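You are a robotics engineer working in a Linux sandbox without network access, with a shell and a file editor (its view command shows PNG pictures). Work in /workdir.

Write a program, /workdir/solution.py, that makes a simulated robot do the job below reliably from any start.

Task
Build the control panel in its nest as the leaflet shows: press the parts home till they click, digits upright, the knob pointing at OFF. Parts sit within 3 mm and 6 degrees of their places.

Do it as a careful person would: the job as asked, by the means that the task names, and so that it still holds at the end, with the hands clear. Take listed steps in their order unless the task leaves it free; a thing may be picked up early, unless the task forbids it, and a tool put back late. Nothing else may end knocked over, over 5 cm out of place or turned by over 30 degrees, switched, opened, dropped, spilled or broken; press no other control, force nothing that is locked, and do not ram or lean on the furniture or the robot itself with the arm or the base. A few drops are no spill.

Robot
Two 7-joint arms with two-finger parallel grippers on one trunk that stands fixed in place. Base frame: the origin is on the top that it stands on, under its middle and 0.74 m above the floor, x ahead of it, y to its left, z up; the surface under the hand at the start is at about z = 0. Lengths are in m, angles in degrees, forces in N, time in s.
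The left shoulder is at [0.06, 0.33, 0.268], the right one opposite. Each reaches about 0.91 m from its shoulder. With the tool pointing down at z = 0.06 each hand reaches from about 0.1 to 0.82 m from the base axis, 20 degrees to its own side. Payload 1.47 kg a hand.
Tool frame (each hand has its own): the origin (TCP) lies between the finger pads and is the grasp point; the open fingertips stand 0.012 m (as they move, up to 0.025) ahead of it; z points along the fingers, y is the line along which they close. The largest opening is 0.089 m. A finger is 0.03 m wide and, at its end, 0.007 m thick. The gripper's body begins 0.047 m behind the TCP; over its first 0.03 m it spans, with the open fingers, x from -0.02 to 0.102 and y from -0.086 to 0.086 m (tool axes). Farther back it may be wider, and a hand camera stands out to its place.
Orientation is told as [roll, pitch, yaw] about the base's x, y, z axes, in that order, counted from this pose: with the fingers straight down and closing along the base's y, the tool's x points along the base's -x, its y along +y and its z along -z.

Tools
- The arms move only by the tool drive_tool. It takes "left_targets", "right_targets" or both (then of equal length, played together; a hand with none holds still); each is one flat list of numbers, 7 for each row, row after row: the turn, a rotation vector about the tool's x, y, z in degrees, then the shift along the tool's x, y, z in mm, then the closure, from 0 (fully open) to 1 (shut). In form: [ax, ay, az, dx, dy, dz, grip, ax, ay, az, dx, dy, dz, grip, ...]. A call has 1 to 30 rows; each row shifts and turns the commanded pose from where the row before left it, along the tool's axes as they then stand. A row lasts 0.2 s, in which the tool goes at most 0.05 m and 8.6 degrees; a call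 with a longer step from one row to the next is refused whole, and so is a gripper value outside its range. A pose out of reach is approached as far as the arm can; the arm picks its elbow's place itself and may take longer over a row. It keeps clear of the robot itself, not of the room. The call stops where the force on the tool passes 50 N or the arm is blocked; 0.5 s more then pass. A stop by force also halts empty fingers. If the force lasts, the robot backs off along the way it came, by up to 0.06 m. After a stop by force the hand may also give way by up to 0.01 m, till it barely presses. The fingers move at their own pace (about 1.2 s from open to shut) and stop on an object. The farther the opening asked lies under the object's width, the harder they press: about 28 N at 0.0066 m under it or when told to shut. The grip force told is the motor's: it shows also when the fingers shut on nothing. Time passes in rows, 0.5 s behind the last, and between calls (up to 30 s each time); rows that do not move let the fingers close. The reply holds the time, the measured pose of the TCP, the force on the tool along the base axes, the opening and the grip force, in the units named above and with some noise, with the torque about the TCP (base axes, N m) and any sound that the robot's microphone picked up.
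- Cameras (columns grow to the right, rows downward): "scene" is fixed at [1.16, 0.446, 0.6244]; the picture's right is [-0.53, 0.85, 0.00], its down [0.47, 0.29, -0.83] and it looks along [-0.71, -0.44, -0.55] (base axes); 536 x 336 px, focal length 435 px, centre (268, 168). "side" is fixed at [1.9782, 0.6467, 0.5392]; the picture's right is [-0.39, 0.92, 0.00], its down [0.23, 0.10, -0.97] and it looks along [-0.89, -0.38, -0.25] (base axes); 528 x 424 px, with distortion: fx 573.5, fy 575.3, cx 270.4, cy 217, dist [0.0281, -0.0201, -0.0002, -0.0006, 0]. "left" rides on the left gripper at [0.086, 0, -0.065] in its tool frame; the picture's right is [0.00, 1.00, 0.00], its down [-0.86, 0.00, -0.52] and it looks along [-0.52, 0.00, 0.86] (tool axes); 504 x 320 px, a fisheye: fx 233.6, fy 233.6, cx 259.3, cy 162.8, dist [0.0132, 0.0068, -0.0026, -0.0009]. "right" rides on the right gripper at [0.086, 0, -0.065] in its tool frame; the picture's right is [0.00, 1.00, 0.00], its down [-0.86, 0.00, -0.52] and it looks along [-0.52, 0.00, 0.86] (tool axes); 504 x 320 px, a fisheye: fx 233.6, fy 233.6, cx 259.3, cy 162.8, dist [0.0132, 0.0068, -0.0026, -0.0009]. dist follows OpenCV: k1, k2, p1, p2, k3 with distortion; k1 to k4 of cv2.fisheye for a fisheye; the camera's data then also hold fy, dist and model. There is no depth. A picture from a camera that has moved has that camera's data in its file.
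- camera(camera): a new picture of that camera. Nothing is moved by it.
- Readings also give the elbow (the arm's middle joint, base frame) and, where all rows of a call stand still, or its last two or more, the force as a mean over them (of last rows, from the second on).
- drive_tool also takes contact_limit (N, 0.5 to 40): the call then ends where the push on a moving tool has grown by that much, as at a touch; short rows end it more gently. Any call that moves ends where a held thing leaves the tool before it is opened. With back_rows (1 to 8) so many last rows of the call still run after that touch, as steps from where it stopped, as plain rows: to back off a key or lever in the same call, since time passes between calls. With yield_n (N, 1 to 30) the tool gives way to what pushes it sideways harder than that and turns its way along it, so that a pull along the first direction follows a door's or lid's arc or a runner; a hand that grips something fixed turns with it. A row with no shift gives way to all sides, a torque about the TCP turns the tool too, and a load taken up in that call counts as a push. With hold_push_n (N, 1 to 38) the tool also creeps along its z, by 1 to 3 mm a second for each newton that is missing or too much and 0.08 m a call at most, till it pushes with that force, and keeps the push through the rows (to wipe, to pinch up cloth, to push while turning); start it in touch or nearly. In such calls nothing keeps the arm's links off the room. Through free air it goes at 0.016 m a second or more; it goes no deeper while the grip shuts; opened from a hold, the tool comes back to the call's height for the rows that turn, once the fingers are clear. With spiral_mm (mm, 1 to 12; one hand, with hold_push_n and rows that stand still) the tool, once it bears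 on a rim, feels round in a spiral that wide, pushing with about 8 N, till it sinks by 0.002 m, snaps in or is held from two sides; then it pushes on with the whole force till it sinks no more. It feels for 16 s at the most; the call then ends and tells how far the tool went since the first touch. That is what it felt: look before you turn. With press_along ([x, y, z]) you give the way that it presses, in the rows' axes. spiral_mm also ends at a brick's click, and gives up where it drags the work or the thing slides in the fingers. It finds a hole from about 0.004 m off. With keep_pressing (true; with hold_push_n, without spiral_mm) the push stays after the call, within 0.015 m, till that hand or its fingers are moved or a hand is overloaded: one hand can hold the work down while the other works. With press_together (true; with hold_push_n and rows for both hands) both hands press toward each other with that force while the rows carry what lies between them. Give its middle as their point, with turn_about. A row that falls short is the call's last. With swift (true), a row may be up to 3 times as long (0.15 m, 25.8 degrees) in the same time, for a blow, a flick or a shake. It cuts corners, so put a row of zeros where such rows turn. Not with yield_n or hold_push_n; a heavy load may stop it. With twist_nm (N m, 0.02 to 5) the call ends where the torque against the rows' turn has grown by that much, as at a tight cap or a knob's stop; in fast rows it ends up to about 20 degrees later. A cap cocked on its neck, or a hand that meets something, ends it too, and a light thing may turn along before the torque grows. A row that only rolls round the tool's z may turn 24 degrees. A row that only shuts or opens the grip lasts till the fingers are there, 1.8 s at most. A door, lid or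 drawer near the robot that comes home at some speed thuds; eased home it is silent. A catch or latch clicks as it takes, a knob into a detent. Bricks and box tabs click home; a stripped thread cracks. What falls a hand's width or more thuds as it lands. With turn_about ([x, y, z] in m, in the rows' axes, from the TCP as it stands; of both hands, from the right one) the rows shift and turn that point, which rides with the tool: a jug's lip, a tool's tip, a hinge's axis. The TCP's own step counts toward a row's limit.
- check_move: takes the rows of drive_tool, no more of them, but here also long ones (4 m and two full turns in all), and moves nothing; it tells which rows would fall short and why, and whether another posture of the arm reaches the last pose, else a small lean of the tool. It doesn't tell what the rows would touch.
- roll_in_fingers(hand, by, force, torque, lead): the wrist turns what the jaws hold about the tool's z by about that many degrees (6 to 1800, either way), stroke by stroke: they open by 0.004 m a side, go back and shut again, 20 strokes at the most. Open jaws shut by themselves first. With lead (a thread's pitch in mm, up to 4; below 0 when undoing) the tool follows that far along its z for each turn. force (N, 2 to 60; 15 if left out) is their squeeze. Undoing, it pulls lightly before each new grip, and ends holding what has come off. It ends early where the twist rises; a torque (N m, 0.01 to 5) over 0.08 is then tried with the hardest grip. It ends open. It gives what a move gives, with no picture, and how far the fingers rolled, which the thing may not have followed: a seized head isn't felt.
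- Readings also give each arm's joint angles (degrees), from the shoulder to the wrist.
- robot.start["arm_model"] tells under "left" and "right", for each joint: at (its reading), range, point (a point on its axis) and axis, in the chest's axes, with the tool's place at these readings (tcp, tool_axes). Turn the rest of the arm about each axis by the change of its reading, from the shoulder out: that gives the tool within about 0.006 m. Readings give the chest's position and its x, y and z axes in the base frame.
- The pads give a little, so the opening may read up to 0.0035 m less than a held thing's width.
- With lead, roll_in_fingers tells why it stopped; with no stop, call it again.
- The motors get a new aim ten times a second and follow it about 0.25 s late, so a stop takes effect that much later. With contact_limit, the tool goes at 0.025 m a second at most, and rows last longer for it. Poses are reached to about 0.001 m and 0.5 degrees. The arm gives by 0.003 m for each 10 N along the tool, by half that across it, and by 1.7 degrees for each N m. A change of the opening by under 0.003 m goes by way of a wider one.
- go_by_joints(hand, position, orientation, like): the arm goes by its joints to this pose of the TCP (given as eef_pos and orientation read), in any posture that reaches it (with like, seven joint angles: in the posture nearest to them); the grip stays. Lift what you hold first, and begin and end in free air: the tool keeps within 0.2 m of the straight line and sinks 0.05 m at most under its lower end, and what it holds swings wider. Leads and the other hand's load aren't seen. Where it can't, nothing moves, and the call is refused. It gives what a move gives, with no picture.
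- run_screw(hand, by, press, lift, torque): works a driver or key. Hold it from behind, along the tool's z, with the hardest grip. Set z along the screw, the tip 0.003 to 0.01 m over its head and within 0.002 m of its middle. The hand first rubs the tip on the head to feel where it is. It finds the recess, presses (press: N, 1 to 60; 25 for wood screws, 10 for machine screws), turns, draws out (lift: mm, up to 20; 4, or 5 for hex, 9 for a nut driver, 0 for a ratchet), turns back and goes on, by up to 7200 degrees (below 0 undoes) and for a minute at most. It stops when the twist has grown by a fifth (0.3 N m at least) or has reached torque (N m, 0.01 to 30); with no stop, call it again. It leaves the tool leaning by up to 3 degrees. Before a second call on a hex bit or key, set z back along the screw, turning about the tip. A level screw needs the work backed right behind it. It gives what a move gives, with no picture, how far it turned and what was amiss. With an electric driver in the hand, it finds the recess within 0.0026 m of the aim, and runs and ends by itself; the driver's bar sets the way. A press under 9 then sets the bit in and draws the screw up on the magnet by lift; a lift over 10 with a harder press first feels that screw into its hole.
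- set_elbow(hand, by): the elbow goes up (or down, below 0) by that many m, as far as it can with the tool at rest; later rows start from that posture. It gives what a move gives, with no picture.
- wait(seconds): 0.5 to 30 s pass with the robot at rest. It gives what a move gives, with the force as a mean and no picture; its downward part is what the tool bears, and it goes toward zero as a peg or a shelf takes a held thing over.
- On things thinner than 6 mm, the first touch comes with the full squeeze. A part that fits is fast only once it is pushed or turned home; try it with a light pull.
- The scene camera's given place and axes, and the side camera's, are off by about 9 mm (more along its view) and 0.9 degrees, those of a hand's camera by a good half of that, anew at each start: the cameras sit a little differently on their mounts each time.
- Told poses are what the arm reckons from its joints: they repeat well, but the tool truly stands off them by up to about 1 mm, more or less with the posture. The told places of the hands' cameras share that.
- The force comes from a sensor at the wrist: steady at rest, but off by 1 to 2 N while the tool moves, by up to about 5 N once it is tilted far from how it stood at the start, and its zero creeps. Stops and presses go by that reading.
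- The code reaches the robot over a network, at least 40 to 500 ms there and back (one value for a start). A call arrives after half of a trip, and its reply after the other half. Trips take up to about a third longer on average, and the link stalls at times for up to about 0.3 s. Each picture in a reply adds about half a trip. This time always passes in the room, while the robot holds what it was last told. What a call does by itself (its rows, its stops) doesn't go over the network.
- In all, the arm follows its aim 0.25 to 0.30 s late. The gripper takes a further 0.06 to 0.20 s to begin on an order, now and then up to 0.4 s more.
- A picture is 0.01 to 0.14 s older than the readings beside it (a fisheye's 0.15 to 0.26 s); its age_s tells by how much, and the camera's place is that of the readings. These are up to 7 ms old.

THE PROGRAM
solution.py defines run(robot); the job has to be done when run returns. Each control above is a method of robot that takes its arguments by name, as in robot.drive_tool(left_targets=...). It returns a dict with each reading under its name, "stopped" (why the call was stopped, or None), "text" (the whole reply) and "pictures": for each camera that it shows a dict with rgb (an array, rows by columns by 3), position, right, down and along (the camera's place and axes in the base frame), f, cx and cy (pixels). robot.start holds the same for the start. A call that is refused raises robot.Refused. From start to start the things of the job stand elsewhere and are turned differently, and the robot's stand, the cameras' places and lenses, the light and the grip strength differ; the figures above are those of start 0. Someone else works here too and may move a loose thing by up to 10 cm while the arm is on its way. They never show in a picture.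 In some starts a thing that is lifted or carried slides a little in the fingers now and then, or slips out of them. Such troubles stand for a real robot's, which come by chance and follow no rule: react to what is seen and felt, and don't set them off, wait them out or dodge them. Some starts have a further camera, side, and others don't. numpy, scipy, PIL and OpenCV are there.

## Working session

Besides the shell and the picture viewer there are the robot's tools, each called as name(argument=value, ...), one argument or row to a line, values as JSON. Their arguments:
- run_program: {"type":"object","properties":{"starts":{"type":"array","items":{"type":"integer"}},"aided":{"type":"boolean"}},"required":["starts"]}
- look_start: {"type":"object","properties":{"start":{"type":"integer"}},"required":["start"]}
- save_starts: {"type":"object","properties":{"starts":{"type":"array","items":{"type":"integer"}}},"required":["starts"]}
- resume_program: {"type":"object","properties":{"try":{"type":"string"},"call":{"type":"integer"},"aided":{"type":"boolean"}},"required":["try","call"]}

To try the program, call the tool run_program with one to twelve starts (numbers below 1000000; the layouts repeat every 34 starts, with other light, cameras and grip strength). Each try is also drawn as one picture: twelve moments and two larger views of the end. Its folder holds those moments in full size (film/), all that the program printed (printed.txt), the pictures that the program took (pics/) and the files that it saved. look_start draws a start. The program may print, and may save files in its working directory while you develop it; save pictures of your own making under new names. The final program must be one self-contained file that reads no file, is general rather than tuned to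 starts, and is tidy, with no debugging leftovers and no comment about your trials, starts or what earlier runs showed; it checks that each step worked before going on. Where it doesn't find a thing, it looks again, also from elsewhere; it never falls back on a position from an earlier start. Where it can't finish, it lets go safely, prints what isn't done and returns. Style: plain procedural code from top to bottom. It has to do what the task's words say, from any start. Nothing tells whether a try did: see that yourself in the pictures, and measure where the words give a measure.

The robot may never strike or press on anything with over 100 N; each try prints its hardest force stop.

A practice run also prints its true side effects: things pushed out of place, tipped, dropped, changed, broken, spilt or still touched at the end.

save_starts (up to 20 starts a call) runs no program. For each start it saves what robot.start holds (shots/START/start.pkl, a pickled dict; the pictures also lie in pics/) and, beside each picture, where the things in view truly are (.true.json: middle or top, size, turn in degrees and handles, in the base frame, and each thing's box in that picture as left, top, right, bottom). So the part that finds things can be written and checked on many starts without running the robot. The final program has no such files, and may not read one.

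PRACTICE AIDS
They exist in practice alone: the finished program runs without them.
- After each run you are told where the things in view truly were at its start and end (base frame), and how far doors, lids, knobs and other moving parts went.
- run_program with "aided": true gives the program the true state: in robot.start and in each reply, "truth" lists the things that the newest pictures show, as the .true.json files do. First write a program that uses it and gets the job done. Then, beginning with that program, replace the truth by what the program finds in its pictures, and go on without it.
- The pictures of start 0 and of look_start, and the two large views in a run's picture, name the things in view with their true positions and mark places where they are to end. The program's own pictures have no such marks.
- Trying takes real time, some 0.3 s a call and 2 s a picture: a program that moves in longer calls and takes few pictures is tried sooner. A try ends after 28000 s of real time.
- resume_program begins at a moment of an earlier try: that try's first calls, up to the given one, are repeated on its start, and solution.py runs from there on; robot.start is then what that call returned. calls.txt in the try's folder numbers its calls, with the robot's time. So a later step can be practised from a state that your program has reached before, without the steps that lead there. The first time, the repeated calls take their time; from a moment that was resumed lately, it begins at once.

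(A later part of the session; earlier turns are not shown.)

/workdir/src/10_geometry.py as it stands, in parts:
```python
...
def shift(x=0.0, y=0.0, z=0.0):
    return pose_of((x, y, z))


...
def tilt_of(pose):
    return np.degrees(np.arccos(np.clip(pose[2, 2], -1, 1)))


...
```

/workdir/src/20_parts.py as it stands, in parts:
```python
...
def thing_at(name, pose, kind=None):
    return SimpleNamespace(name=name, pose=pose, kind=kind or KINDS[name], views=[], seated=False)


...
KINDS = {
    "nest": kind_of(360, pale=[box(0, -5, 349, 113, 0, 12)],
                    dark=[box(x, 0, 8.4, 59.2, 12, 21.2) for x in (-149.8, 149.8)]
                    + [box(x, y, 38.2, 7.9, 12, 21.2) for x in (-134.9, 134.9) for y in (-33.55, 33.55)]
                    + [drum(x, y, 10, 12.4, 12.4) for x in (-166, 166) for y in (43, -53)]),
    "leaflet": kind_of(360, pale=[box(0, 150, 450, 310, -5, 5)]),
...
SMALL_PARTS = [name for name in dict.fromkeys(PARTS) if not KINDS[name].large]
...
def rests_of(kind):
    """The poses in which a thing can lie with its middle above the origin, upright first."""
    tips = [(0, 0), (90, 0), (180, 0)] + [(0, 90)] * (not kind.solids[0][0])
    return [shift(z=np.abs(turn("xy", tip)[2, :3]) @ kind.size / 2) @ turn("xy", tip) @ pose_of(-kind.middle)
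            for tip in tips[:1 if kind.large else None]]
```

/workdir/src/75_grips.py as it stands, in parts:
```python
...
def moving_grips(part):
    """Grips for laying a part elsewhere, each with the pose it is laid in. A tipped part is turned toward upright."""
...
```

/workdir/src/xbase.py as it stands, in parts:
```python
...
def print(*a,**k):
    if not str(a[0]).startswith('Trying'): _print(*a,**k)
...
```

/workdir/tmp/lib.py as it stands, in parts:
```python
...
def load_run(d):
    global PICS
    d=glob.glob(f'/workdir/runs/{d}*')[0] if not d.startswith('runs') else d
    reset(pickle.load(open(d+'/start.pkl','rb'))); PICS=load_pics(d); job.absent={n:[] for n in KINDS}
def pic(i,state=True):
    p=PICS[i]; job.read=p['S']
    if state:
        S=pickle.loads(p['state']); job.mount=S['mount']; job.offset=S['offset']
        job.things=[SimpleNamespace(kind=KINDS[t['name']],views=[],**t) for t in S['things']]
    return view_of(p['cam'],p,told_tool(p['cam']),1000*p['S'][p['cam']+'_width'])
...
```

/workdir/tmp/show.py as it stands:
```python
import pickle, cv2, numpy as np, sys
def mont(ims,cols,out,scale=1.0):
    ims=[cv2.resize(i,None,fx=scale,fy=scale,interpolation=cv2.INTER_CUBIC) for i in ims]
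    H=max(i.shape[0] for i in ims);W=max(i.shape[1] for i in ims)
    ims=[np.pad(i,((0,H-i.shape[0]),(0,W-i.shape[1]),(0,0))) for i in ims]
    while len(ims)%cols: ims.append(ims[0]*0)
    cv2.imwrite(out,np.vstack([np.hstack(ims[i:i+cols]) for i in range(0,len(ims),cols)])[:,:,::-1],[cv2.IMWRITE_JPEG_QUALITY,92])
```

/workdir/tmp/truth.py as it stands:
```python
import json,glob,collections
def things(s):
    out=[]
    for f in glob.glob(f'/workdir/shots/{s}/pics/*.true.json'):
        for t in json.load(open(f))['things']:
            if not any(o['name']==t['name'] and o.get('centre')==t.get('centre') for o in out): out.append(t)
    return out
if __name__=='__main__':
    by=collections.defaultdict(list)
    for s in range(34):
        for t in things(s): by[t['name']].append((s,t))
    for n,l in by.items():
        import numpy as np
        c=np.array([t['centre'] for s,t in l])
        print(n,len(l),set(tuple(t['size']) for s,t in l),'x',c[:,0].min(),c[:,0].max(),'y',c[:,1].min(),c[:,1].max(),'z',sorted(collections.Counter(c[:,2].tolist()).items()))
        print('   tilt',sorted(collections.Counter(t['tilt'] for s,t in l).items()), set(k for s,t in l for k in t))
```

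run_program(
  starts=[110,112,113,116,117,118,123,128,135],
  aided=false,
)

```text
start 110: the program ran to its end; ended at 1393 s after 873 calls; force stops 0; side effects: none; picture: runs/041_start110/film.png
truly, at the start (base frame, m): panel housing middle [0.525, 0.207, 0.015], turned -82.0 degrees; circuit board middle [0.6, -0.172, 0.029], turned 22.0 degrees; light ring middle [0.693, 0.198, 0.013], turned -78.0 degrees; relay middle [0.638, 0.121, 0.009], turned 90.0 degrees; relay middle [0.89, -0.098, 0.009], turned 88.0 degrees; display module middle [0.753, 0.014, 0.01], turned -103.0 degrees; buzzer middle [0.608, 0.077, 0.009], turned 101.0 degrees; fascia middle [0.316, -0.217, 0.012], turned 108.0 degrees; red power button middle [0.268, 0.12, 0.009], turned -160.0 degrees; grey option button middle [0.341, 0.019, 0.009], turned 151.0 degrees; grey option button middle [0.313, 0.15, 0.009], turned -20.0 degrees; grey option button middle [0.077, -0.029, 0.009], turned -120.0 degrees; grey option button middle [0.357, 0.064, 0.009], turned -127.0 degrees; grey option button middle [0.208, -0.061, 0.009], turned 12.0 degrees; green start button middle [0.163, -0.054, 0.009], turned 138.0 degrees; display window middle [0.386, 0.12, 0.006], turned -40.0 degrees
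truly, at the end (base frame, m): panel housing middle [0.469, -0.05, 0.027], turned -180.0 degrees; circuit board middle [0.469, -0.051, 0.04], turned 180.0 degrees; light ring middle [0.541, -0.051, 0.035], turned 26.0 degrees; relay middle [0.349, -0.061, 0.033], turned -179.0 degrees; relay middle [0.587, -0.062, 0.033], turned -180.0 degrees; display module middle [0.429, -0.062, 0.034], turned 179.0 degrees; buzzer middle [0.381, -0.062, 0.033], turned -114.0 degrees; fascia middle [0.469, -0.05, 0.042], turned 180.0 degrees; red power button middle [0.589, -0.035, 0.049], turned 21.0 degrees; grey option button middle [0.389, -0.034, 0.049], turned 78.0 degrees; grey option button middle [0.493, -0.035, 0.049], turned 20.0 degrees; grey option button middle [0.415, -0.034, 0.049], turned 86.0 degrees; grey option button middle [0.467, -0.034, 0.049], turned 54.0 degrees; grey option button middle [0.441, -0.034, 0.049], turned 29.0 degrees; green start button middle [0.351, -0.034, 0.049], turned 137.0 degrees; display window middle [0.429, -0.061, 0.05], turned 0.0 degrees
KNOB -0.5
All parts are in.
MB 354 seated 17 hitches 2 cpu 218

start 112: the program ran to its end; ended at 1709 s after 1058 calls; force stops 0; side effects: none; picture: runs/041_start112/film.png
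truly, at the start (base frame, m): panel housing middle [0.443, 0.199, 0.015], turned 1.0 degrees; circuit board middle [0.511, -0.144, 0.033], turned 108.0 degrees; light ring middle [0.701, -0.014, 0.013], turned 105.0 degrees; relay middle [0.68, -0.273, 0.009], turned 33.0 degrees; relay middle [0.836, 0.037, 0.009], turned -94.0 degrees; display module middle [0.703, -0.096, 0.01], turned 27.0 degrees; buzzer middle [0.637, -0.224, 0.009], turned 162.0 degrees; fascia middle [0.254, -0.18, 0.016], turned -158.0 degrees; red power button middle [0.237, -0.072, 0.009], turned -45.0 degrees; grey option button middle [0.161, -0.059, 0.009], turned 23.0 degrees; grey option button middle [0.199, 0.215, 0.009], turned -81.0 degrees; grey option button middle [0.256, -0.036, 0.009], turned -140.0 degrees; grey option button middle [0.436, 0.021, 0.009], turned 28.0 degrees; grey option button middle [0.25, 0.08, 0.009], turned -161.0 degrees; green start button middle [0.184, 0.26, 0.009], turned 115.0 degrees; display window middle [0.477, -0.213, 0.006], turned 62.0 degrees
truly, at the end (base frame, m): panel housing middle [0.47, -0.051, 0.027], turned 180.0 degrees; circuit board middle [0.47, -0.05, 0.04], turned 180.0 degrees; light ring middle [0.542, -0.05, 0.035], turned 140.0 degrees; relay middle [0.35, -0.061, 0.033], turned 180.0 degrees; relay middle [0.588, -0.062, 0.033], turned -180.0 degrees; display module middle [0.43, -0.061, 0.034], turned 180.0 degrees; buzzer middle [0.382, -0.061, 0.033], turned -49.0 degrees; fascia middle [0.47, -0.051, 0.042], turned -180.0 degrees; red power button middle [0.59, -0.034, 0.049], turned 168.0 degrees; grey option button middle [0.442, -0.035, 0.049], turned -157.0 degrees; grey option button middle [0.494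, -0.034, 0.049], turned -80.0 degrees; grey option button middle [0.39, -0.035, 0.049], turned 11.0 degrees; grey option button middle [0.416, -0.035, 0.049], turned 119.0 degrees; grey option button middle [0.468, -0.035, 0.049], turned 137.0 degrees; green start button middle [0.352, -0.035, 0.049], turned -93.0 degrees; display window middle [0.43, -0.062, 0.05], turned -180.0 degrees
KNOB 0.6
All parts are in.
MB 354 seated 17 hitches 4 cpu 241

start 113: the program ran to its end; ended at 1519 s after 909 calls; force stops 0; side effects: none; picture: runs/041_start113/film.png
truly, at the start (base frame, m): panel housing middle [0.428, 0.125, 0.015], turned 179.0 degrees; circuit board middle [0.6, -0.097, 0.033], turned -179.0 degrees; light ring middle [0.557, 0.278, 0.013], turned -93.0 degrees; relay middle [0.368, 0.195, 0.009], turned -173.0 degrees; relay middle [0.607, 0.042, 0.009], turned 174.0 degrees; display module middle [0.8, 0.03, 0.01], turned -1.0 degrees; buzzer middle [0.634, -0.197, 0.009], turned -73.0 degrees; fascia middle [0.239, -0.124, 0.016], turned 177.0 degrees; red power button middle [0.192, -0.206, 0.009], turned -178.0 degrees; grey option button middle [0.26, 0.263, 0.009], turned 11.0 degrees; grey option button middle [0.411, -0.119, 0.009], turned 77.0 degrees; grey option button middle [0.092, -0.032, 0.009], turned 112.0 degrees; grey option button middle [0.431, -0.086, 0.009], turned -110.0 degrees; grey option button middle [0.287, 0.219, 0.009], turned -42.0 degrees; green start button middle [0.129, 0.168, 0.009], turned -85.0 degrees; display window middle [0.202, 0.138, 0.006], turned -170.0 degrees
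truly, at the end (base frame, m): panel housing middle [0.419, 0.0, 0.027], turned 0.0 degrees; circuit board middle [0.419, 0.0, 0.04], turned -180.0 degrees; light ring middle [0.491, 0.0, 0.035], turned -49.0 degrees; relay middle [0.299, -0.011, 0.033], turned -180.0 degrees; relay middle [0.537, -0.011, 0.033], turned -1.0 degrees; display module middle [0.379, -0.011, 0.034], turned -180.0 degrees; buzzer middle [0.331, -0.011, 0.033], turned 63.0 degrees; fascia middle [0.419, 0.0, 0.042], turned -180.0 degrees; red power button middle [0.539, 0.016, 0.049], turned -6.0 degrees; grey option button middle [0.391, 0.016, 0.049], turned -49.0 degrees; grey option button middle [0.365, 0.016, 0.049], turned -33.0 degrees; grey option button middle [0.339, 0.016, 0.049], turned -91.0 degrees; grey option button middle [0.443, 0.016, 0.049], turned -8.0 degrees; grey option button middle [0.417, 0.016, 0.049], turned 82.0 degrees; green start button middle [0.301, 0.015, 0.049], turned -45.0 degrees; display window middle [0.38, -0.011, 0.05], turned -180.0 degrees
KNOB 0.7
All parts are in.
MB 354 seated 17 hitches 4 cpu 223

start 116: the program ran to its end; ended at 1299 s after 855 calls; force stops 0; side effects: none; picture: runs/041_start116/film.png
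truly, at the start (base frame, m): panel housing middle [0.471, 0.084, 0.015], turned 173.0 degrees; circuit board middle [0.684, -0.174, 0.033], turned -179.0 degrees; light ring middle [0.654, -0.305, 0.013], turned -119.0 degrees; relay middle [0.701, -0.013, 0.009], turned -98.0 degrees; relay middle [0.493, -0.312, 0.009], turned 25.0 degrees; display module middle [0.705, 0.174, 0.01], turned -48.0 degrees; buzzer middle [0.696, 0.024, 0.009], turned 116.0 degrees; fascia middle [0.304, -0.17, 0.016], turned 180.0 degrees; red power button middle [0.471, 0.201, 0.009], turned -93.0 degrees; grey option button middle [0.291, 0.051, 0.009], turned 165.0 degrees; grey option button middle [0.292, 0.239, 0.009], turned -78.0 degrees; grey option button middle [0.228, -0.3, 0.009], turned -92.0 degrees; grey option button middle [0.108, 0.151, 0.009], turned 132.0 degrees; grey option button middle [0.278, 0.113, 0.009], turned -14.0 degrees; green start button middle [0.191, -0.056, 0.007], turned -21.0 degrees; display window middle [0.208, 0.085, 0.006], turned -176.0 degrees
truly, at the end (base frame, m): panel housing middle [0.47, -0.05, 0.027], turned 0.0 degrees; circuit board middle [0.47, -0.049, 0.04], turned -180.0 degrees; light ring middle [0.542, -0.049, 0.035], turned 110.0 degrees; relay middle [0.588, -0.06, 0.033], turned -179.0 degrees; relay middle [0.35, -0.061, 0.033], turned -180.0 degrees; display module middle [0.43, -0.06, 0.034], turned -179.0 degrees; buzzer middle [0.382, -0.061, 0.033], turned 142.0 degrees; fascia middle [0.47, -0.05, 0.042], turned -180.0 degrees; red power button middle [0.59, -0.033, 0.049], turned -67.0 degrees; grey option button middle [0.442, -0.034, 0.049], turned 0.0 degrees; grey option button middle [0.416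, -0.034, 0.049], turned -110.0 degrees; grey option button middle [0.39, -0.034, 0.049], turned -149.0 degrees; grey option button middle [0.468, -0.034, 0.049], turned -100.0 degrees; grey option button middle [0.494, -0.033, 0.049], turned 69.0 degrees; green start button middle [0.352, -0.034, 0.049], turned -116.0 degrees; display window middle [0.43, -0.061, 0.05], turned 0.0 degrees
KNOB -0.3
All parts are in.
MB 355 seated 17 hitches 0 cpu 197

start 117: the program ran to its end; ended at 1800 s after 1208 calls; force stops 0; side effects: none; picture: runs/041_start117/film.png
truly, at the start (base frame, m): panel housing middle [0.509, 0.222, 0.015], turned 3.0 degrees; circuit board middle [0.685, -0.163, 0.024], turned 72.0 degrees; light ring middle [0.849, -0.029, 0.013], turned 104.0 degrees; relay middle [0.635, 0.153, 0.009], turned 136.0 degrees; relay middle [0.675, 0.16, 0.009], turned 167.0 degrees; display module middle [0.577, 0.128, 0.01], turned -120.0 degrees; buzzer middle [0.808, 0.09, 0.009], turned -117.0 degrees; fascia middle [0.462, -0.083, 0.016], turned -80.0 degrees; red power button middle [0.394, 0.161, 0.009], turned 169.0 degrees; grey option button middle [0.34, 0.137, 0.009], turned 134.0 degrees; grey option button middle [0.252, -0.027, 0.009], turned -174.0 degrees; grey option button middle [0.267, 0.227, 0.009], turned -162.0 degrees; grey option button middle [0.38, 0.115, 0.009], turned 80.0 degrees; grey option button middle [0.343, -0.248, 0.009], turned 121.0 degrees; green start button middle [0.132, -0.096, 0.009], turned -118.0 degrees; display window middle [0.316, 0.196, 0.006], turned 56.0 degrees
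truly, at the end (base frame, m): panel housing middle [0.519, 0.001, 0.027], turned 180.0 degrees; circuit board middle [0.52, 0.001, 0.04], turned 180.0 degrees; light ring middle [0.849, -0.029, 0.013], turned 104.0 degrees; relay middle [0.635, 0.153, 0.009], turned 136.0 degrees; relay middle [0.675, 0.16, 0.009], turned 167.0 degrees; display module middle [0.577, 0.128, 0.01], turned -120.0 degrees; buzzer middle [0.198, 0.001, 0.007], turned 91.0 degrees; fascia middle [0.252, -0.21, 0.006], turned -165.0 degrees; red power button middle [0.394, 0.161, 0.009], turned 169.0 degrees; grey option button middle [0.34, 0.137, 0.009], turned 134.0 degrees; grey option button middle [0.252, -0.027, 0.009], turned -174.0 degrees; grey option button middle [0.267, 0.227, 0.009], turned -162.0 degrees; grey option button middle [0.38, 0.115, 0.009], turned 80.0 degrees; grey option button middle [0.343, -0.248, 0.009], turned 121.0 degrees; green start button middle [0.132, -0.096, 0.009], turned -118.0 degrees; display window middle [0.316, 0.196, 0.006], turned 56.0 degrees
Stopped: the buzzer could not be put in. Not put in: buzzer, relay, relay, display, ring, fascia, grey button, grey button, grey button, grey button, grey button, green button, red button, window, knob.
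MB 354 seated 2 hitches 3 cpu 261

start 118: the program ran to its end; ended at 1865 s after 1025 calls; force stops 0; side effects: none; picture: runs/041_start118/film.png
truly, at the start (base frame, m): panel housing middle [0.119, 0.03, 0.015], turned 101.0 degrees; circuit board middle [0.511, 0.369, 0.031], turned 85.0 degrees; light ring middle [0.374, 0.482, 0.013], turned 41.0 degrees; relay middle [0.172, 0.231, 0.009], turned 122.0 degrees; relay middle [0.159, 0.449, 0.009], turned -179.0 degrees; display module middle [0.567, -0.016, 0.01], turned -148.0 degrees; buzzer middle [0.387, 0.304, 0.009], turned 149.0 degrees; fascia middle [0.456, -0.069, 0.016], turned -93.0 degrees; red power button middle [0.622, -0.001, 0.009], turned -123.0 degrees; grey option button middle [0.253, -0.095, 0.009], turned 152.0 degrees; grey option button middle [0.581, -0.068, 0.009], turned -99.0 degrees; grey option button middle [0.362, -0.322, 0.009], turned -134.0 degrees; grey option button middle [0.577, -0.161, 0.009], turned 37.0 degrees; grey option button middle [0.36, -0.186, 0.009], turned 59.0 degrees; green start button middle [0.222, 0.054, 0.009], turned 75.0 degrees; display window middle [0.188, -0.241, 0.006], turned -153.0 degrees
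truly, at the end (base frame, m): panel housing middle [0.351, 0.07, 0.027], turned -90.0 degrees; circuit board middle [0.351, 0.07, 0.04], turned -90.0 degrees; light ring middle [0.351, 0.142, 0.035], turned -26.0 degrees; relay middle [0.362, 0.188, 0.033], turned 90.0 degrees; relay middle [0.362, -0.05, 0.033], turned 91.0 degrees; display module middle [0.362, 0.03, 0.034], turned -90.0 degrees; buzzer middle [0.362, -0.018, 0.033], turned 147.0 degrees; fascia middle [0.351, 0.07, 0.042], turned -90.0 degrees; red power button middle [0.335, 0.19, 0.049], turned 96.0 degrees; grey option button middle [0.335, 0.042, 0.049], turned -73.0 degrees; grey option button middle [0.335, 0.016, 0.049], turned 173.0 degrees; grey option button middle [0.335, -0.01, 0.049], turned -154.0 degrees; grey option button middle [0.335, 0.094, 0.049], turned -40.0 degrees; grey option button middle [0.335, 0.068, 0.049], turned 125.0 degrees; green start button middle [0.335, -0.048, 0.049], turned -112.0 degrees; display window middle [0.362, 0.03, 0.05], turned -91.0 degrees
KNOB -2.5
All parts are in.
MB 354 seated 17 hitches 4 cpu 199

start 123: the program ran to its end; ended at 1257 s after 804 calls; force stops 0; side effects: none; picture: runs/041_start123/film.png
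truly, at the start (base frame, m): panel housing middle [0.419, 0.127, 0.015], turned 180.0 degrees; circuit board middle [0.672, -0.102, 0.029], turned -74.0 degrees; light ring middle [0.573, 0.235, 0.013], turned 171.0 degrees; relay middle [0.549, 0.3, 0.009], turned 17.0 degrees; relay middle [0.614, 0.084, 0.009], turned 170.0 degrees; display module middle [0.445, -0.168, 0.01], turned -120.0 degrees; buzzer middle [0.772, 0.136, 0.009], turned 13.0 degrees; fascia middle [0.233, -0.165, 0.012], turned -51.0 degrees; red power button middle [0.192, 0.0, 0.009], turned -115.0 degrees; grey option button middle [0.458, 0.069, 0.009], turned -178.0 degrees; grey option button middle [0.205, 0.211, 0.009], turned 12.0 degrees; grey option button middle [0.131, 0.152, 0.009], turned -138.0 degrees; grey option button middle [0.369, 0.206, 0.009], turned -145.0 degrees; grey option button middle [0.244, 0.078, 0.009], turned -177.0 degrees; green start button middle [-0.014, 0.09, 0.009], turned 112.0 degrees; display window middle [0.09, -0.015, 0.006], turned -89.0 degrees
truly, at the end (base frame, m): panel housing middle [0.419, 0.0, 0.027], turned 180.0 degrees; circuit board middle [0.419, -0.001, 0.04], turned -180.0 degrees; light ring middle [0.491, -0.001, 0.035], turned -38.0 degrees; relay middle [0.299, -0.012, 0.033], turned 1.0 degrees; relay middle [0.537, -0.012, 0.033], turned 179.0 degrees; display module middle [0.379, -0.012, 0.034], turned 180.0 degrees; buzzer middle [0.331, -0.012, 0.033], turned -49.0 degrees; fascia middle [0.419, 0.0, 0.042], turned -180.0 degrees; red power button middle [0.539, 0.016, 0.049], turned -38.0 degrees; grey option button middle [0.339, 0.016, 0.049], turned -92.0 degrees; grey option button middle [0.391,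 0.016, 0.049], turned 32.0 degrees; grey option button middle [0.417, 0.016, 0.049], turned 107.0 degrees; grey option button middle [0.443, 0.016, 0.049], turned -105.0 degrees; grey option button middle [0.365, 0.016, 0.049], turned -96.0 degrees; green start button middle [0.301, 0.016, 0.049], turned 15.0 degrees; display window middle [0.379, -0.011, 0.05], turned 0.0 degrees
KNOB 0.4
All parts are in.
MB 354 seated 17 hitches 0 cpu 186

start 128: the program ran to its end; ended at 1888 s after 1142 calls; force stops 0; side effects: none; picture: runs/041_start128/film.png
truly, at the start (base frame, m): panel housing middle [0.139, 0.071, 0.015], turned 98.0 degrees; circuit board middle [0.379, 0.338, 0.023], turned 95.0 degrees; light ring middle [0.149, 0.387, 0.013], turned -9.0 degrees; relay middle [0.231, 0.362, 0.009], turned -156.0 degrees; relay middle [0.235, 0.278, 0.009], turned 119.0 degrees; display module middle [0.013, 0.156, 0.01], turned -66.0 degrees; buzzer middle [0.166, 0.25, 0.009], turned 37.0 degrees; fascia middle [0.388, -0.088, 0.01], turned 22.0 degrees; red power button middle [0.2, -0.168, 0.007], turned 24.0 degrees; grey option button middle [0.125, -0.186, 0.009], turned -90.0 degrees; grey option button middle [0.217, -0.39, 0.009], turned 176.0 degrees; grey option button middle [0.13, -0.141, 0.009], turned -118.0 degrees; grey option button middle [0.457, -0.215, 0.009], turned 146.0 degrees; grey option button middle [0.048, 0.063, 0.009], turned -144.0 degrees; green start button middle [0.092, -0.258, 0.009], turned -153.0 degrees; display window middle [0.064, -0.162, 0.006], turned -154.0 degrees
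truly, at the end (base frame, m): panel housing middle [0.251, 0.068, 0.027], turned 90.0 degrees; circuit board middle [0.251, 0.069, 0.04], turned -90.0 degrees; light ring middle [0.251, 0.141, 0.035], turned 180.0 degrees; relay middle [0.262, -0.051, 0.033], turned -90.0 degrees; relay middle [0.262, 0.187, 0.033], turned 90.0 degrees; display module middle [0.262, 0.029, 0.034], turned -90.0 degrees; buzzer middle [0.262, -0.019, 0.033], turned 153.0 degrees; fascia middle [0.251, 0.068, 0.042], turned -90.0 degrees; red power button middle [0.234, 0.188, 0.049], turned -102.0 degrees; grey option button middle [0.235, -0.012, 0.049], turned 18.0 degrees; grey option button middle [0.235, 0.092, 0.049], turned 9.0 degrees; grey option button middle [0.235, 0.014, 0.049], turned -43.0 degrees; grey option button middle [0.235, 0.066, 0.049], turned 79.0 degrees; grey option button middle [0.235, 0.04, 0.049], turned 157.0 degrees; green start button middle [0.235, -0.05, 0.049], turned -48.0 degrees; display window middle [0.262, 0.029, 0.05], turned -90.0 degrees
KNOB -0.2
All parts are in.
MB 355 seated 17 hitches 1 cpu 309

start 135: the program ran to its end; ended at 3635 s after 1992 calls; force stops 0; side effects: none; picture: runs/041_start135/film.png
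truly, at the start (base frame, m): panel housing middle [0.419, 0.127, 0.015], turned 180.0 degrees; circuit board middle [0.544, -0.128, 0.033], turned -173.0 degrees; light ring middle [0.838, 0.013, 0.013], turned -147.0 degrees; relay middle [0.655, 0.019, 0.009], turned -92.0 degrees; relay middle [0.63, 0.099, 0.009], turned -133.0 degrees; display module middle [0.532, -0.225, 0.01], turned 52.0 degrees; buzzer middle [0.568, -0.06, 0.009], turned -101.0 degrees; fascia middle [0.209, -0.189, 0.011], turned -14.0 degrees; red power button middle [0.026, 0.123, 0.009], turned -148.0 degrees; grey option button middle [0.229, -0.015, 0.009], turned 29.0 degrees; grey option button middle [0.35, -0.071, 0.007], turned -2.0 degrees; grey option button middle [0.318, 0.072, 0.009], turned -91.0 degrees; grey option button middle [0.239, 0.136, 0.009], turned -19.0 degrees; grey option button middle [0.263, 0.271, 0.009], turned 92.0 degrees; green start button middle [0.161, 0.234, 0.009], turned -159.0 degrees; display window middle [0.351, 0.246, 0.006], turned 33.0 degrees
truly, at the end (base frame, m): panel housing middle [0.42, 0.0, 0.027], turned 180.0 degrees; circuit board middle [0.419, 0.0, 0.04], turned 180.0 degrees; light ring middle [0.492, 0.0, 0.035], turned 14.0 degrees; relay middle [0.299, -0.01, 0.033], turned 0.0 degrees; relay middle [0.537, -0.011, 0.033], turned 0.0 degrees; display module middle [0.379, -0.011, 0.034], turned -180.0 degrees; buzzer middle [0.331, -0.01, 0.033], turned 178.0 degrees; fascia middle [0.42, 0.0, 0.042], turned -180.0 degrees; red power button middle [0.026, 0.123, 0.009], turned -148.0 degrees; grey option button middle [0.392, 0.016, 0.049], turned 28.0 degrees; grey option button middle [0.35, -0.071, 0.007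], turned -2.0 degrees; grey option button middle [0.366, 0.016, 0.049], turned 0.0 degrees; grey option button middle [0.444, 0.016, 0.049], turned 45.0 degrees; grey option button middle [0.418, 0.016, 0.049], turned 168.0 degrees; green start button middle [0.161, 0.234, 0.009], turned -159.0 degrees; display window middle [0.351, 0.246, 0.006], turned 33.0 degrees
ERROR SystemError('too many')
MB 447 seated 12 hitches 17 cpu 1401
```

```bash
cd /workdir; sed -n '20,75p' runs/041_start117/log.txt | cut -c1-200
```

```text
175/30  press False [1.4 0.5 0.4] [-2.5, -2.2, 9.8] 
179/31  seated [0.9 0.3 -0.1] [0.73] 
193/35 STOCK tray[229 65]0:2.01 red b[394 161]0:3.37 green[131 -96]0:3.18 ring[849 -28]0:2.99 relay[675 161]0:2.64 relay[635 153]0:2.48 windo[316 196]0:2.91 buzze[808 90]0:2.87 grey [342 -248]0:2.82 g
206/37 BUZZER [807.7 90.5 -0. ] yaw -43.8 tilt 0.0 0.77 2.23 351 
206/37 MOVE buzzer left [801.4 92. 31. ] yaw -13.8 tilt 165.0 -> [438.4 123.2 31. ] yaw -30.0 tilt 165.0
211/38  hover [0.4 -0.4 -0. 0. 0. 0. ] [0.74] 
216/38  grip [0.1 0.4 0.3 -0. 0.3 0.2] -0.4
221/38 HITCH the left arm was stopped or lost its load
228/40  hint 1 [749.7 97.5 17. ] yaw -7.6 tilt 180.0 3.54 False 
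252/46 BUZZER [749.6 97.6 17. ] yaw 154.7 tilt 180.0 0.83 2.24 416 
252/46 MOVE buzzer left [744.8 104.5 31. ] yaw 124.7 tilt 165.0 -> [309. -18.3 29.3] yaw 90.0 tilt 135.0
259/47  hover [0.3 0.6 -0. -0. -0. -0. ] [0.79] 
263/47  grip [0.2 -0.5 0.2 -0.3 0. 0.1] 0.0
270/48  in hand [0.1 0.2 0. 0. -0.7 0. ] [0.62] 
272/48  laid [-0.5 -0.3 0.5 0.3 0.3 -0. ] [-1.4, -0.2, 2.5]
295/52 BUZZER [307.7 -16.9 7. ] yaw 179.7 tilt 90.0 0.7 2.04 486 
295/52 MOVE buzzer right [300. -8.3 29.8] yaw 179.7 tilt 156.5 -> [203. -16.7 31. ] yaw 60.0 tilt 180.0
302/53  hover [0.9 0.5 -0. -0. 0. -0. ] [0.64] 
307/53  grip [-0.5 0.2 -0.8 -0.1 0.1 -0.1] 0.2
316/54  in hand [-0.5 0. -0. 0. -0. -0.5] [0.34] 
318/54  laid [0.2 0.1 0.4 -0.2 -0. -0. ] [0.4, -0.3, 0.2]
345/58 BUZZER [196.4 -11.2 7. ] yaw 58.5 tilt 90.0 0.7 2.02 553 
345/58 MOVE buzzer left [206.5 -10.9 30.4] yaw -121.5 tilt 166.7 -> [204. -51. 31.] yaw -90.0 tilt 180.0
355/59  hover [0.1 1. -0. 0. 0. 0. ] [0.7] 
360/59  grip [0.3 -0.3 0.2 -0.2 0.5 -0.1] 0.2
364/60  in hand [0.3 0. 0. -0. -0. 0.8] [0.43] 
367/60  laid [0.3 0.1 1. -0.1 -0.1 -0.2] [0.1, -0.1, 4.1]
400/64 BUZZER [196. -50.2 7. ] yaw -88.7 tilt 90.0 0.73 2.03 637 
400/64 MOVE buzzer left [204.7 -57. 30. ] yaw -88.7 tilt 163.0 -> [198. -9. 31.] yaw 180.0 tilt 180.0
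410/65  hover [-0.4 0.7 -0. -0. 0. -0. ] [0.67] 
413/65  grip [-0.2 -0.3 -0.2 0.4 -0.2 -0. ] 0.2
418/66  in hand [-1. 0. -0. -0. -0. -0.3] [0.34] 
420/66  laid [0.3 -0.6 -0.3 0.2 -0.4 -0.2] [-0.1, -0.3, 2.6]
441/70 BUZZER [191.8 -1.6 7. ] yaw -1.7 tilt 90.0 0.74 2.05 698 
441/70 MOVE buzzer right [198. -10.3 30.1] yaw -1.7 tilt 164.3 -> [204. -42. 31.] yaw 90.0 tilt 180.0
448/71  hover [-0.5 -0.1 -0. 0. -0. 0.1] [0.55] 
453/71  grip [0.6 0.3 -0.1 0.1 -0. -0.1] 0.2
458/72  in hand [-0.7 -0. -0. 0. 0. 0.4] [0.36] 
460/72  laid [0.2 0.2 -0.1 -0.3 -0.1 0.5] [0.7, -0.1, -0.1]
474/76 BUZZER [196.2 -37.2 7. ] yaw 92.3 tilt 90.0 0.68 2.02 746 
474/76 MOVE buzzer right [204.8 -38.1 28. ] yaw -87.7 tilt 176.5 -> [309. -3. 28.] yaw 120.0 tilt 180.0
479/77  hover [-1. 1.3 -0. 0. -0. -0.1] [0.67] 
484/77  grip [-0.2 -0.2 0.5 0.2 -0.1 -0.1] 0.2
489/77 HITCH the right arm was stopped or lost its load
496/79  hint 1 [293.3 -3.1 7. ] yaw -89.8 tilt 90.0 3.34 False 
525/85 BUZZER [292.7 -3.6 7. ] yaw -89.6 tilt 90.0 0.76 2.07 819 
525/85 MOVE buzzer right [284.1 4.9 30.2] yaw 90.4 tilt 145.9 -> [344.2 93. 31. ] yaw 150.0 tilt 180.0
529/86  hover [0.6 -0.9 -0. -0. 0. 0. ] [0.55] 
534/86  grip [0.2 0.4 -0.5 -0.2 -0. -0.4] -0.2
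539/87  in hand [-0.7 -0. -0. -0. 0. 0.2] [0.4] 
541/87  laid [-1. -0.8 -0.5 -0. 0.1 -0. ] [0.8, 0.2, -0.4]
567/91 BUZZER [341.9 101.9 7. ] yaw -31.3 tilt 90.0 0.66 1.95 881 
567/91 MOVE buzzer right [336.4 95.3 28. ] yaw 148.7 tilt 176.5 -> [204. -15. 28.] yaw -90.0 tilt 180.0
572/92  hover [1.4 0.2 -0. 0. -0. 0.1] [0.61] 
577/92  grip [-0.5 0.6 -0.5 -0.4 0.4 -0.2] -0.2
583/93  in hand [0.3 -0. -0. 0. 0. 0.3] [0.43] 
```

```bash
cd /workdir; grep -n "STOCK" runs/041_start135/log.txt | cut -c1-700; n=$(grep -n "seated" runs/041_start135/log.txt | tail -1 | cut -d: -f1); grep -n "hint\|comb\|merit\|HITCH\|GREY" runs/041_start135/log.txt | cut -c1-170 | head -70
```

```text
1:81/17 STOCK tray[129 65]0:1.99 board[544 -127]0:1.86 fasci[209 -189]12:2.01 housi[419 128]0:1.73 rack[257 -119]0:1.82 green[161 234]0:3.10 red b[26 123]0:2.97 ring[837 14]0:2.80 relay[655 20]0:2.64 relay[631 100]0:2.59 windo[351 247]0:2.85 displ[532 -224]0:2.57 grey [229 -15]0:2.54 grey [319 73]0:2.54 grey [263 271]0:2.51 grey [239 137]0:2.50 buzze[568 -59]0:2.47 knob[167 -26]0:2.26 grey [351 -71]0:2.04 missing []
16:174/31 STOCK tray[129 65]0:1.99 fasci[209 -189]12:2.01 green[161 234]0:3.10 red b[26 123]0:2.97 ring[837 14]0:2.80 relay[655 20]0:2.64 relay[631 100]0:2.59 windo[351 247]0:2.85 displ[532 -224]0:2.57 grey [229 -15]0:2.54 grey [319 73]0:2.54 grey [263 271]0:2.51 grey [239 137]0:2.50 buzze[568 -59]0:2.47 knob[167 -26]0:2.26 grey [351 -71]0:2.04 rack[257 -120]0:1.86 rack[542 -127]0:1.80 missing []
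67:481/73 STOCK tray[129 65]0:1.99 green[161 234]0:3.10 red b[26 123]0:2.97 windo[351 247]0:2.85 grey [229 -15]0:2.54 grey [319 73]0:2.54 grey [263 271]0:2.51 grey [239 137]0:2.50 knob[167 -26]0:2.26 rack[251 -120]0:1.89 rack[546 -127]0:1.83 missing ['grey button']
68:598/90 HITCH the right arm finds no free way
69:692/103  hint 12 [999.3 -218.6 -0. ] yaw 114.8 tilt 0.0 2.02 False 
70:692/103  merit 0.0 [999.5 -218.9 0. ] yaw 0.0 tilt 0.0 
71:692/103 HITCH the grey button is not where it was
72:748/112  hint 8 [433.1 70.8 7. ] yaw -89.9 tilt 90.0 2.31 False 
73:758/114  merit 0.71 [419.1 61.6 -0. ] yaw 54.5 tilt 0.0 
74:761/115  hint 9 [230.9 43.7 7. ] yaw 16.3 tilt 90.0 2.35 False 
75:768/117  merit 0.77 [237.6 36.2 7. ] yaw 92.7 tilt 90.0 
76:823/128  hint 20 [979.7 -365.5 7. ] yaw 100.4 tilt 90.0 1.64 False 
77:830/130 GREY BUTTON [239.1 136.7 0. ] yaw 116.1 tilt 0.0 0.62 1.74 1392 
84:870/135 GREY BUTTON [262.4 272. 0. ] yaw 29.0 tilt 0.0 0.58 1.68 1452 
91:916/140 GREY BUTTON [229. -14.6 -0. ] yaw -133.8 tilt 0.0 0.65 1.43 1520 
98:948/145 GREY BUTTON [317.9 72.7 -0. ] yaw 43.8 tilt 0.0 0.63 1.58 1568 
105:972/148  merit 0.0 [988.4 -363.1 0. ] yaw 0.0 tilt 0.0 
106:972/148 HITCH the grey button is not where it was
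107:1047/162  hint 13 [283.3 70.6 7. ] yaw -91.4 tilt 90.0 2.06 False 
108:1060/164  merit 0.58 [280.6 55.7 -0. ] yaw -50.4 tilt 0.0 
109:1154/176  comb [539.5 17.5 48.1] yaw 47.9 tilt 0.0 1.19 0.44 
110:1184/182 GREY BUTTON [542.2 17.8 48.1] yaw -170.5 tilt 0.0 0.52 0.91 2011 
113:1196/183 HITCH the fingers did not close on the grey button
114:1254/194  hint 10 [1019.5 -260.6 0. ] yaw -125.7 tilt 0.0 2.03 True 
115:1254/194  merit 0.0 [1018.7 -260.8 0. ] yaw 0.0 tilt 0.0 
116:1254/194 HITCH the grey button is not where it was
117:1319/206  hint 11 [241.7 6.5 18. ] yaw 128.2 tilt 180.0 2.1 False 
118:1329/208  merit 0.91 [238. 3.9 7. ] yaw 89.1 tilt 90.0 
119:1388/218 HITCH the right arm finds no free way
120:1448/227 HITCH the right arm finds no free way
121:1507/237 HITCH the right arm finds no free way
122:1583/247 HITCH the right arm finds no free way
123:1643/256 HITCH the right arm finds no free way
124:1752/272 HITCH the right arm finds no free way
125:1816/281 HITCH the right arm finds no free way
126:1876/291 HITCH the right arm finds no free way
127:1937/301 HITCH the right arm finds no free way
128:1937/301 HITCH the right arm finds no free way
129:1937/301 HITCH the right arm finds no free way
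130:1992/310 HITCH the right arm finds no free way
```

```bash
cd /workdir; grep -n "gone" runs/041_*/log.txt runs/040_*/log.txt runs/032_*/log.txt | cut -c1-200; cat > tmp/t8.py <<'EOF'
exec(open('/workdir/tmp/lib.py').read())
load_run('041_start117')
v=pic(51)
for n in SMALL_PARTS:
    for rest in rests_of(KINDS[n]):
        p=thing_at(n,shift(307,-17)@rest)
        G=moving_grips(p)
        by={}
        for g in G: by.setdefault(round(tilt_of(g.laid)),[]).append(g.cost)
        print(n,round(tilt_of(rest)),{k:(len(x),round(min(x),1)) for k,x in sorted(by.items())})
EOF
python tmp/t8.py
```

```text
runs/041_start112/log.txt:113:717/116  gone grey button [409.5 129.1 14.2] yaw -116.2 tilt 119.5 
runs/041_start128/log.txt:17:195/33  gone display [101. 143.2 0. ] yaw -84.0 tilt 0.0 
runs/041_start135/log.txt:60:427/66  gone grey button [351.1 -71.2 0. ] yaw -169.9 tilt 0.0 
runs/040_start64/log.txt:36:305/49  gone display [718.2 -17.1 -0. ] yaw -157.3 tilt 0.0 | true [-59.2 76.1 0. ] tilt 0/0 yaw 4
runs/032_start54/log.txt:51:349/65  gone grey button [484.5 210.2 18. ] yaw -69.3 tilt 180.0 | true [0.5 -3.2 -0. ] tilt 0/180
runs/032_start54/log.txt:100:631/112  gone grey button [392.9 199. 18. ] yaw -0.3 tilt 180.0 | true [0.1 -2. 0. ] tilt 0/180
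buzzer 0 {0: (3504, np.float64(2.1))}
buzzer 90 {0: (6, np.float64(10.5)), 90: (580, np.float64(32.5))}
buzzer 180 {105: (3120, np.float64(5.3)), 120: (5508, np.float64(3.3)), 180: (5424, np.float64(32.1))}
relay 0 {0: (880, np.float64(2.1))}
relay 90 {0: (100, np.float64(6.1)), 90: (1604, np.float64(32.0))}
relay 180 {105: (1168, np.float64(4.0)), 120: (1588, np.float64(2.7)), 180: (1532, np.float64(32.1))}
relay 90 {0: (70, np.float64(6.9)), 90: (1472, np.float64(32.2))}
display 0 {0: (992, np.float64(1.8))}
display 90 {0: (152, np.float64(5.2)), 90: (1824, np.float64(31.8))}
display 180 {105: (1564, np.float64(3.2)), 120: (1976, np.float64(1.8)), 180: (1824, np.float64(31.8))}
display 90 {0: (176, np.float64(4.4)), 90: (1872, np.float64(31.5))}
ring 0 {0: (5376, np.float64(1.5))}
ring 90 {0: (232, np.float64(4.2)), 90: (1820, np.float64(31.5))}
ring 180 {105: (7920, np.float64(2.9)), 120: (10416, np.float64(1.5)), 180: (9168, np.float64(31.5))}
grey button 0 {0: (3792, np.float64(2.0))}
grey button 90 {0: (6, np.float64(10.5)), 90: (352, np.float64(33.2))}
grey button 180 {105: (576, np.float64(8.4)), 120: (2064, np.float64(4.5)), 180: (2136, np.float64(33.2))}
green button 0 {0: (3792, np.float64(2.0))}
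green button 90 {0: (6, np.float64(10.0)), 90: (408, np.float64(33.2))}
green button 180 {105: (672, np.float64(8.3)), 120: (2112, np.float64(4.3)), 180: (2136, np.float64(33.2))}
red button 0 {0: (3792, np.float64(2.0))}
red button 90 {0: (6, np.float64(10.5)), 90: (352, np.float64(33.2))}
red button 180 {105: (576, np.float64(8.4)), 120: (2064, np.float64(4.5)), 180: (2136, np.float64(33.2))}
window 0 {0: (716, np.float64(3.2))}
window 90 {0: (86, np.float64(6.4)), 90: (1768, np.float64(31.5))}
window 180 {105: (340, np.float64(7.5)), 120: (536, np.float64(5.5)), 180: (452, np.float64(35.5))}
window 90 {0: (104, np.float64(6.3)), 90: (1816, np.float64(31.5))}
knob 0 {0: (4320, np.float64(1.8))}
knob 90 {0: (144, np.float64(5.4)), 90: (1808, np.float64(31.5))}
knob 180 {105: (6000, np.float64(3.3)), 120: (8496, np.float64(1.8)), 180: (7248, np.float64(31.8))}
```

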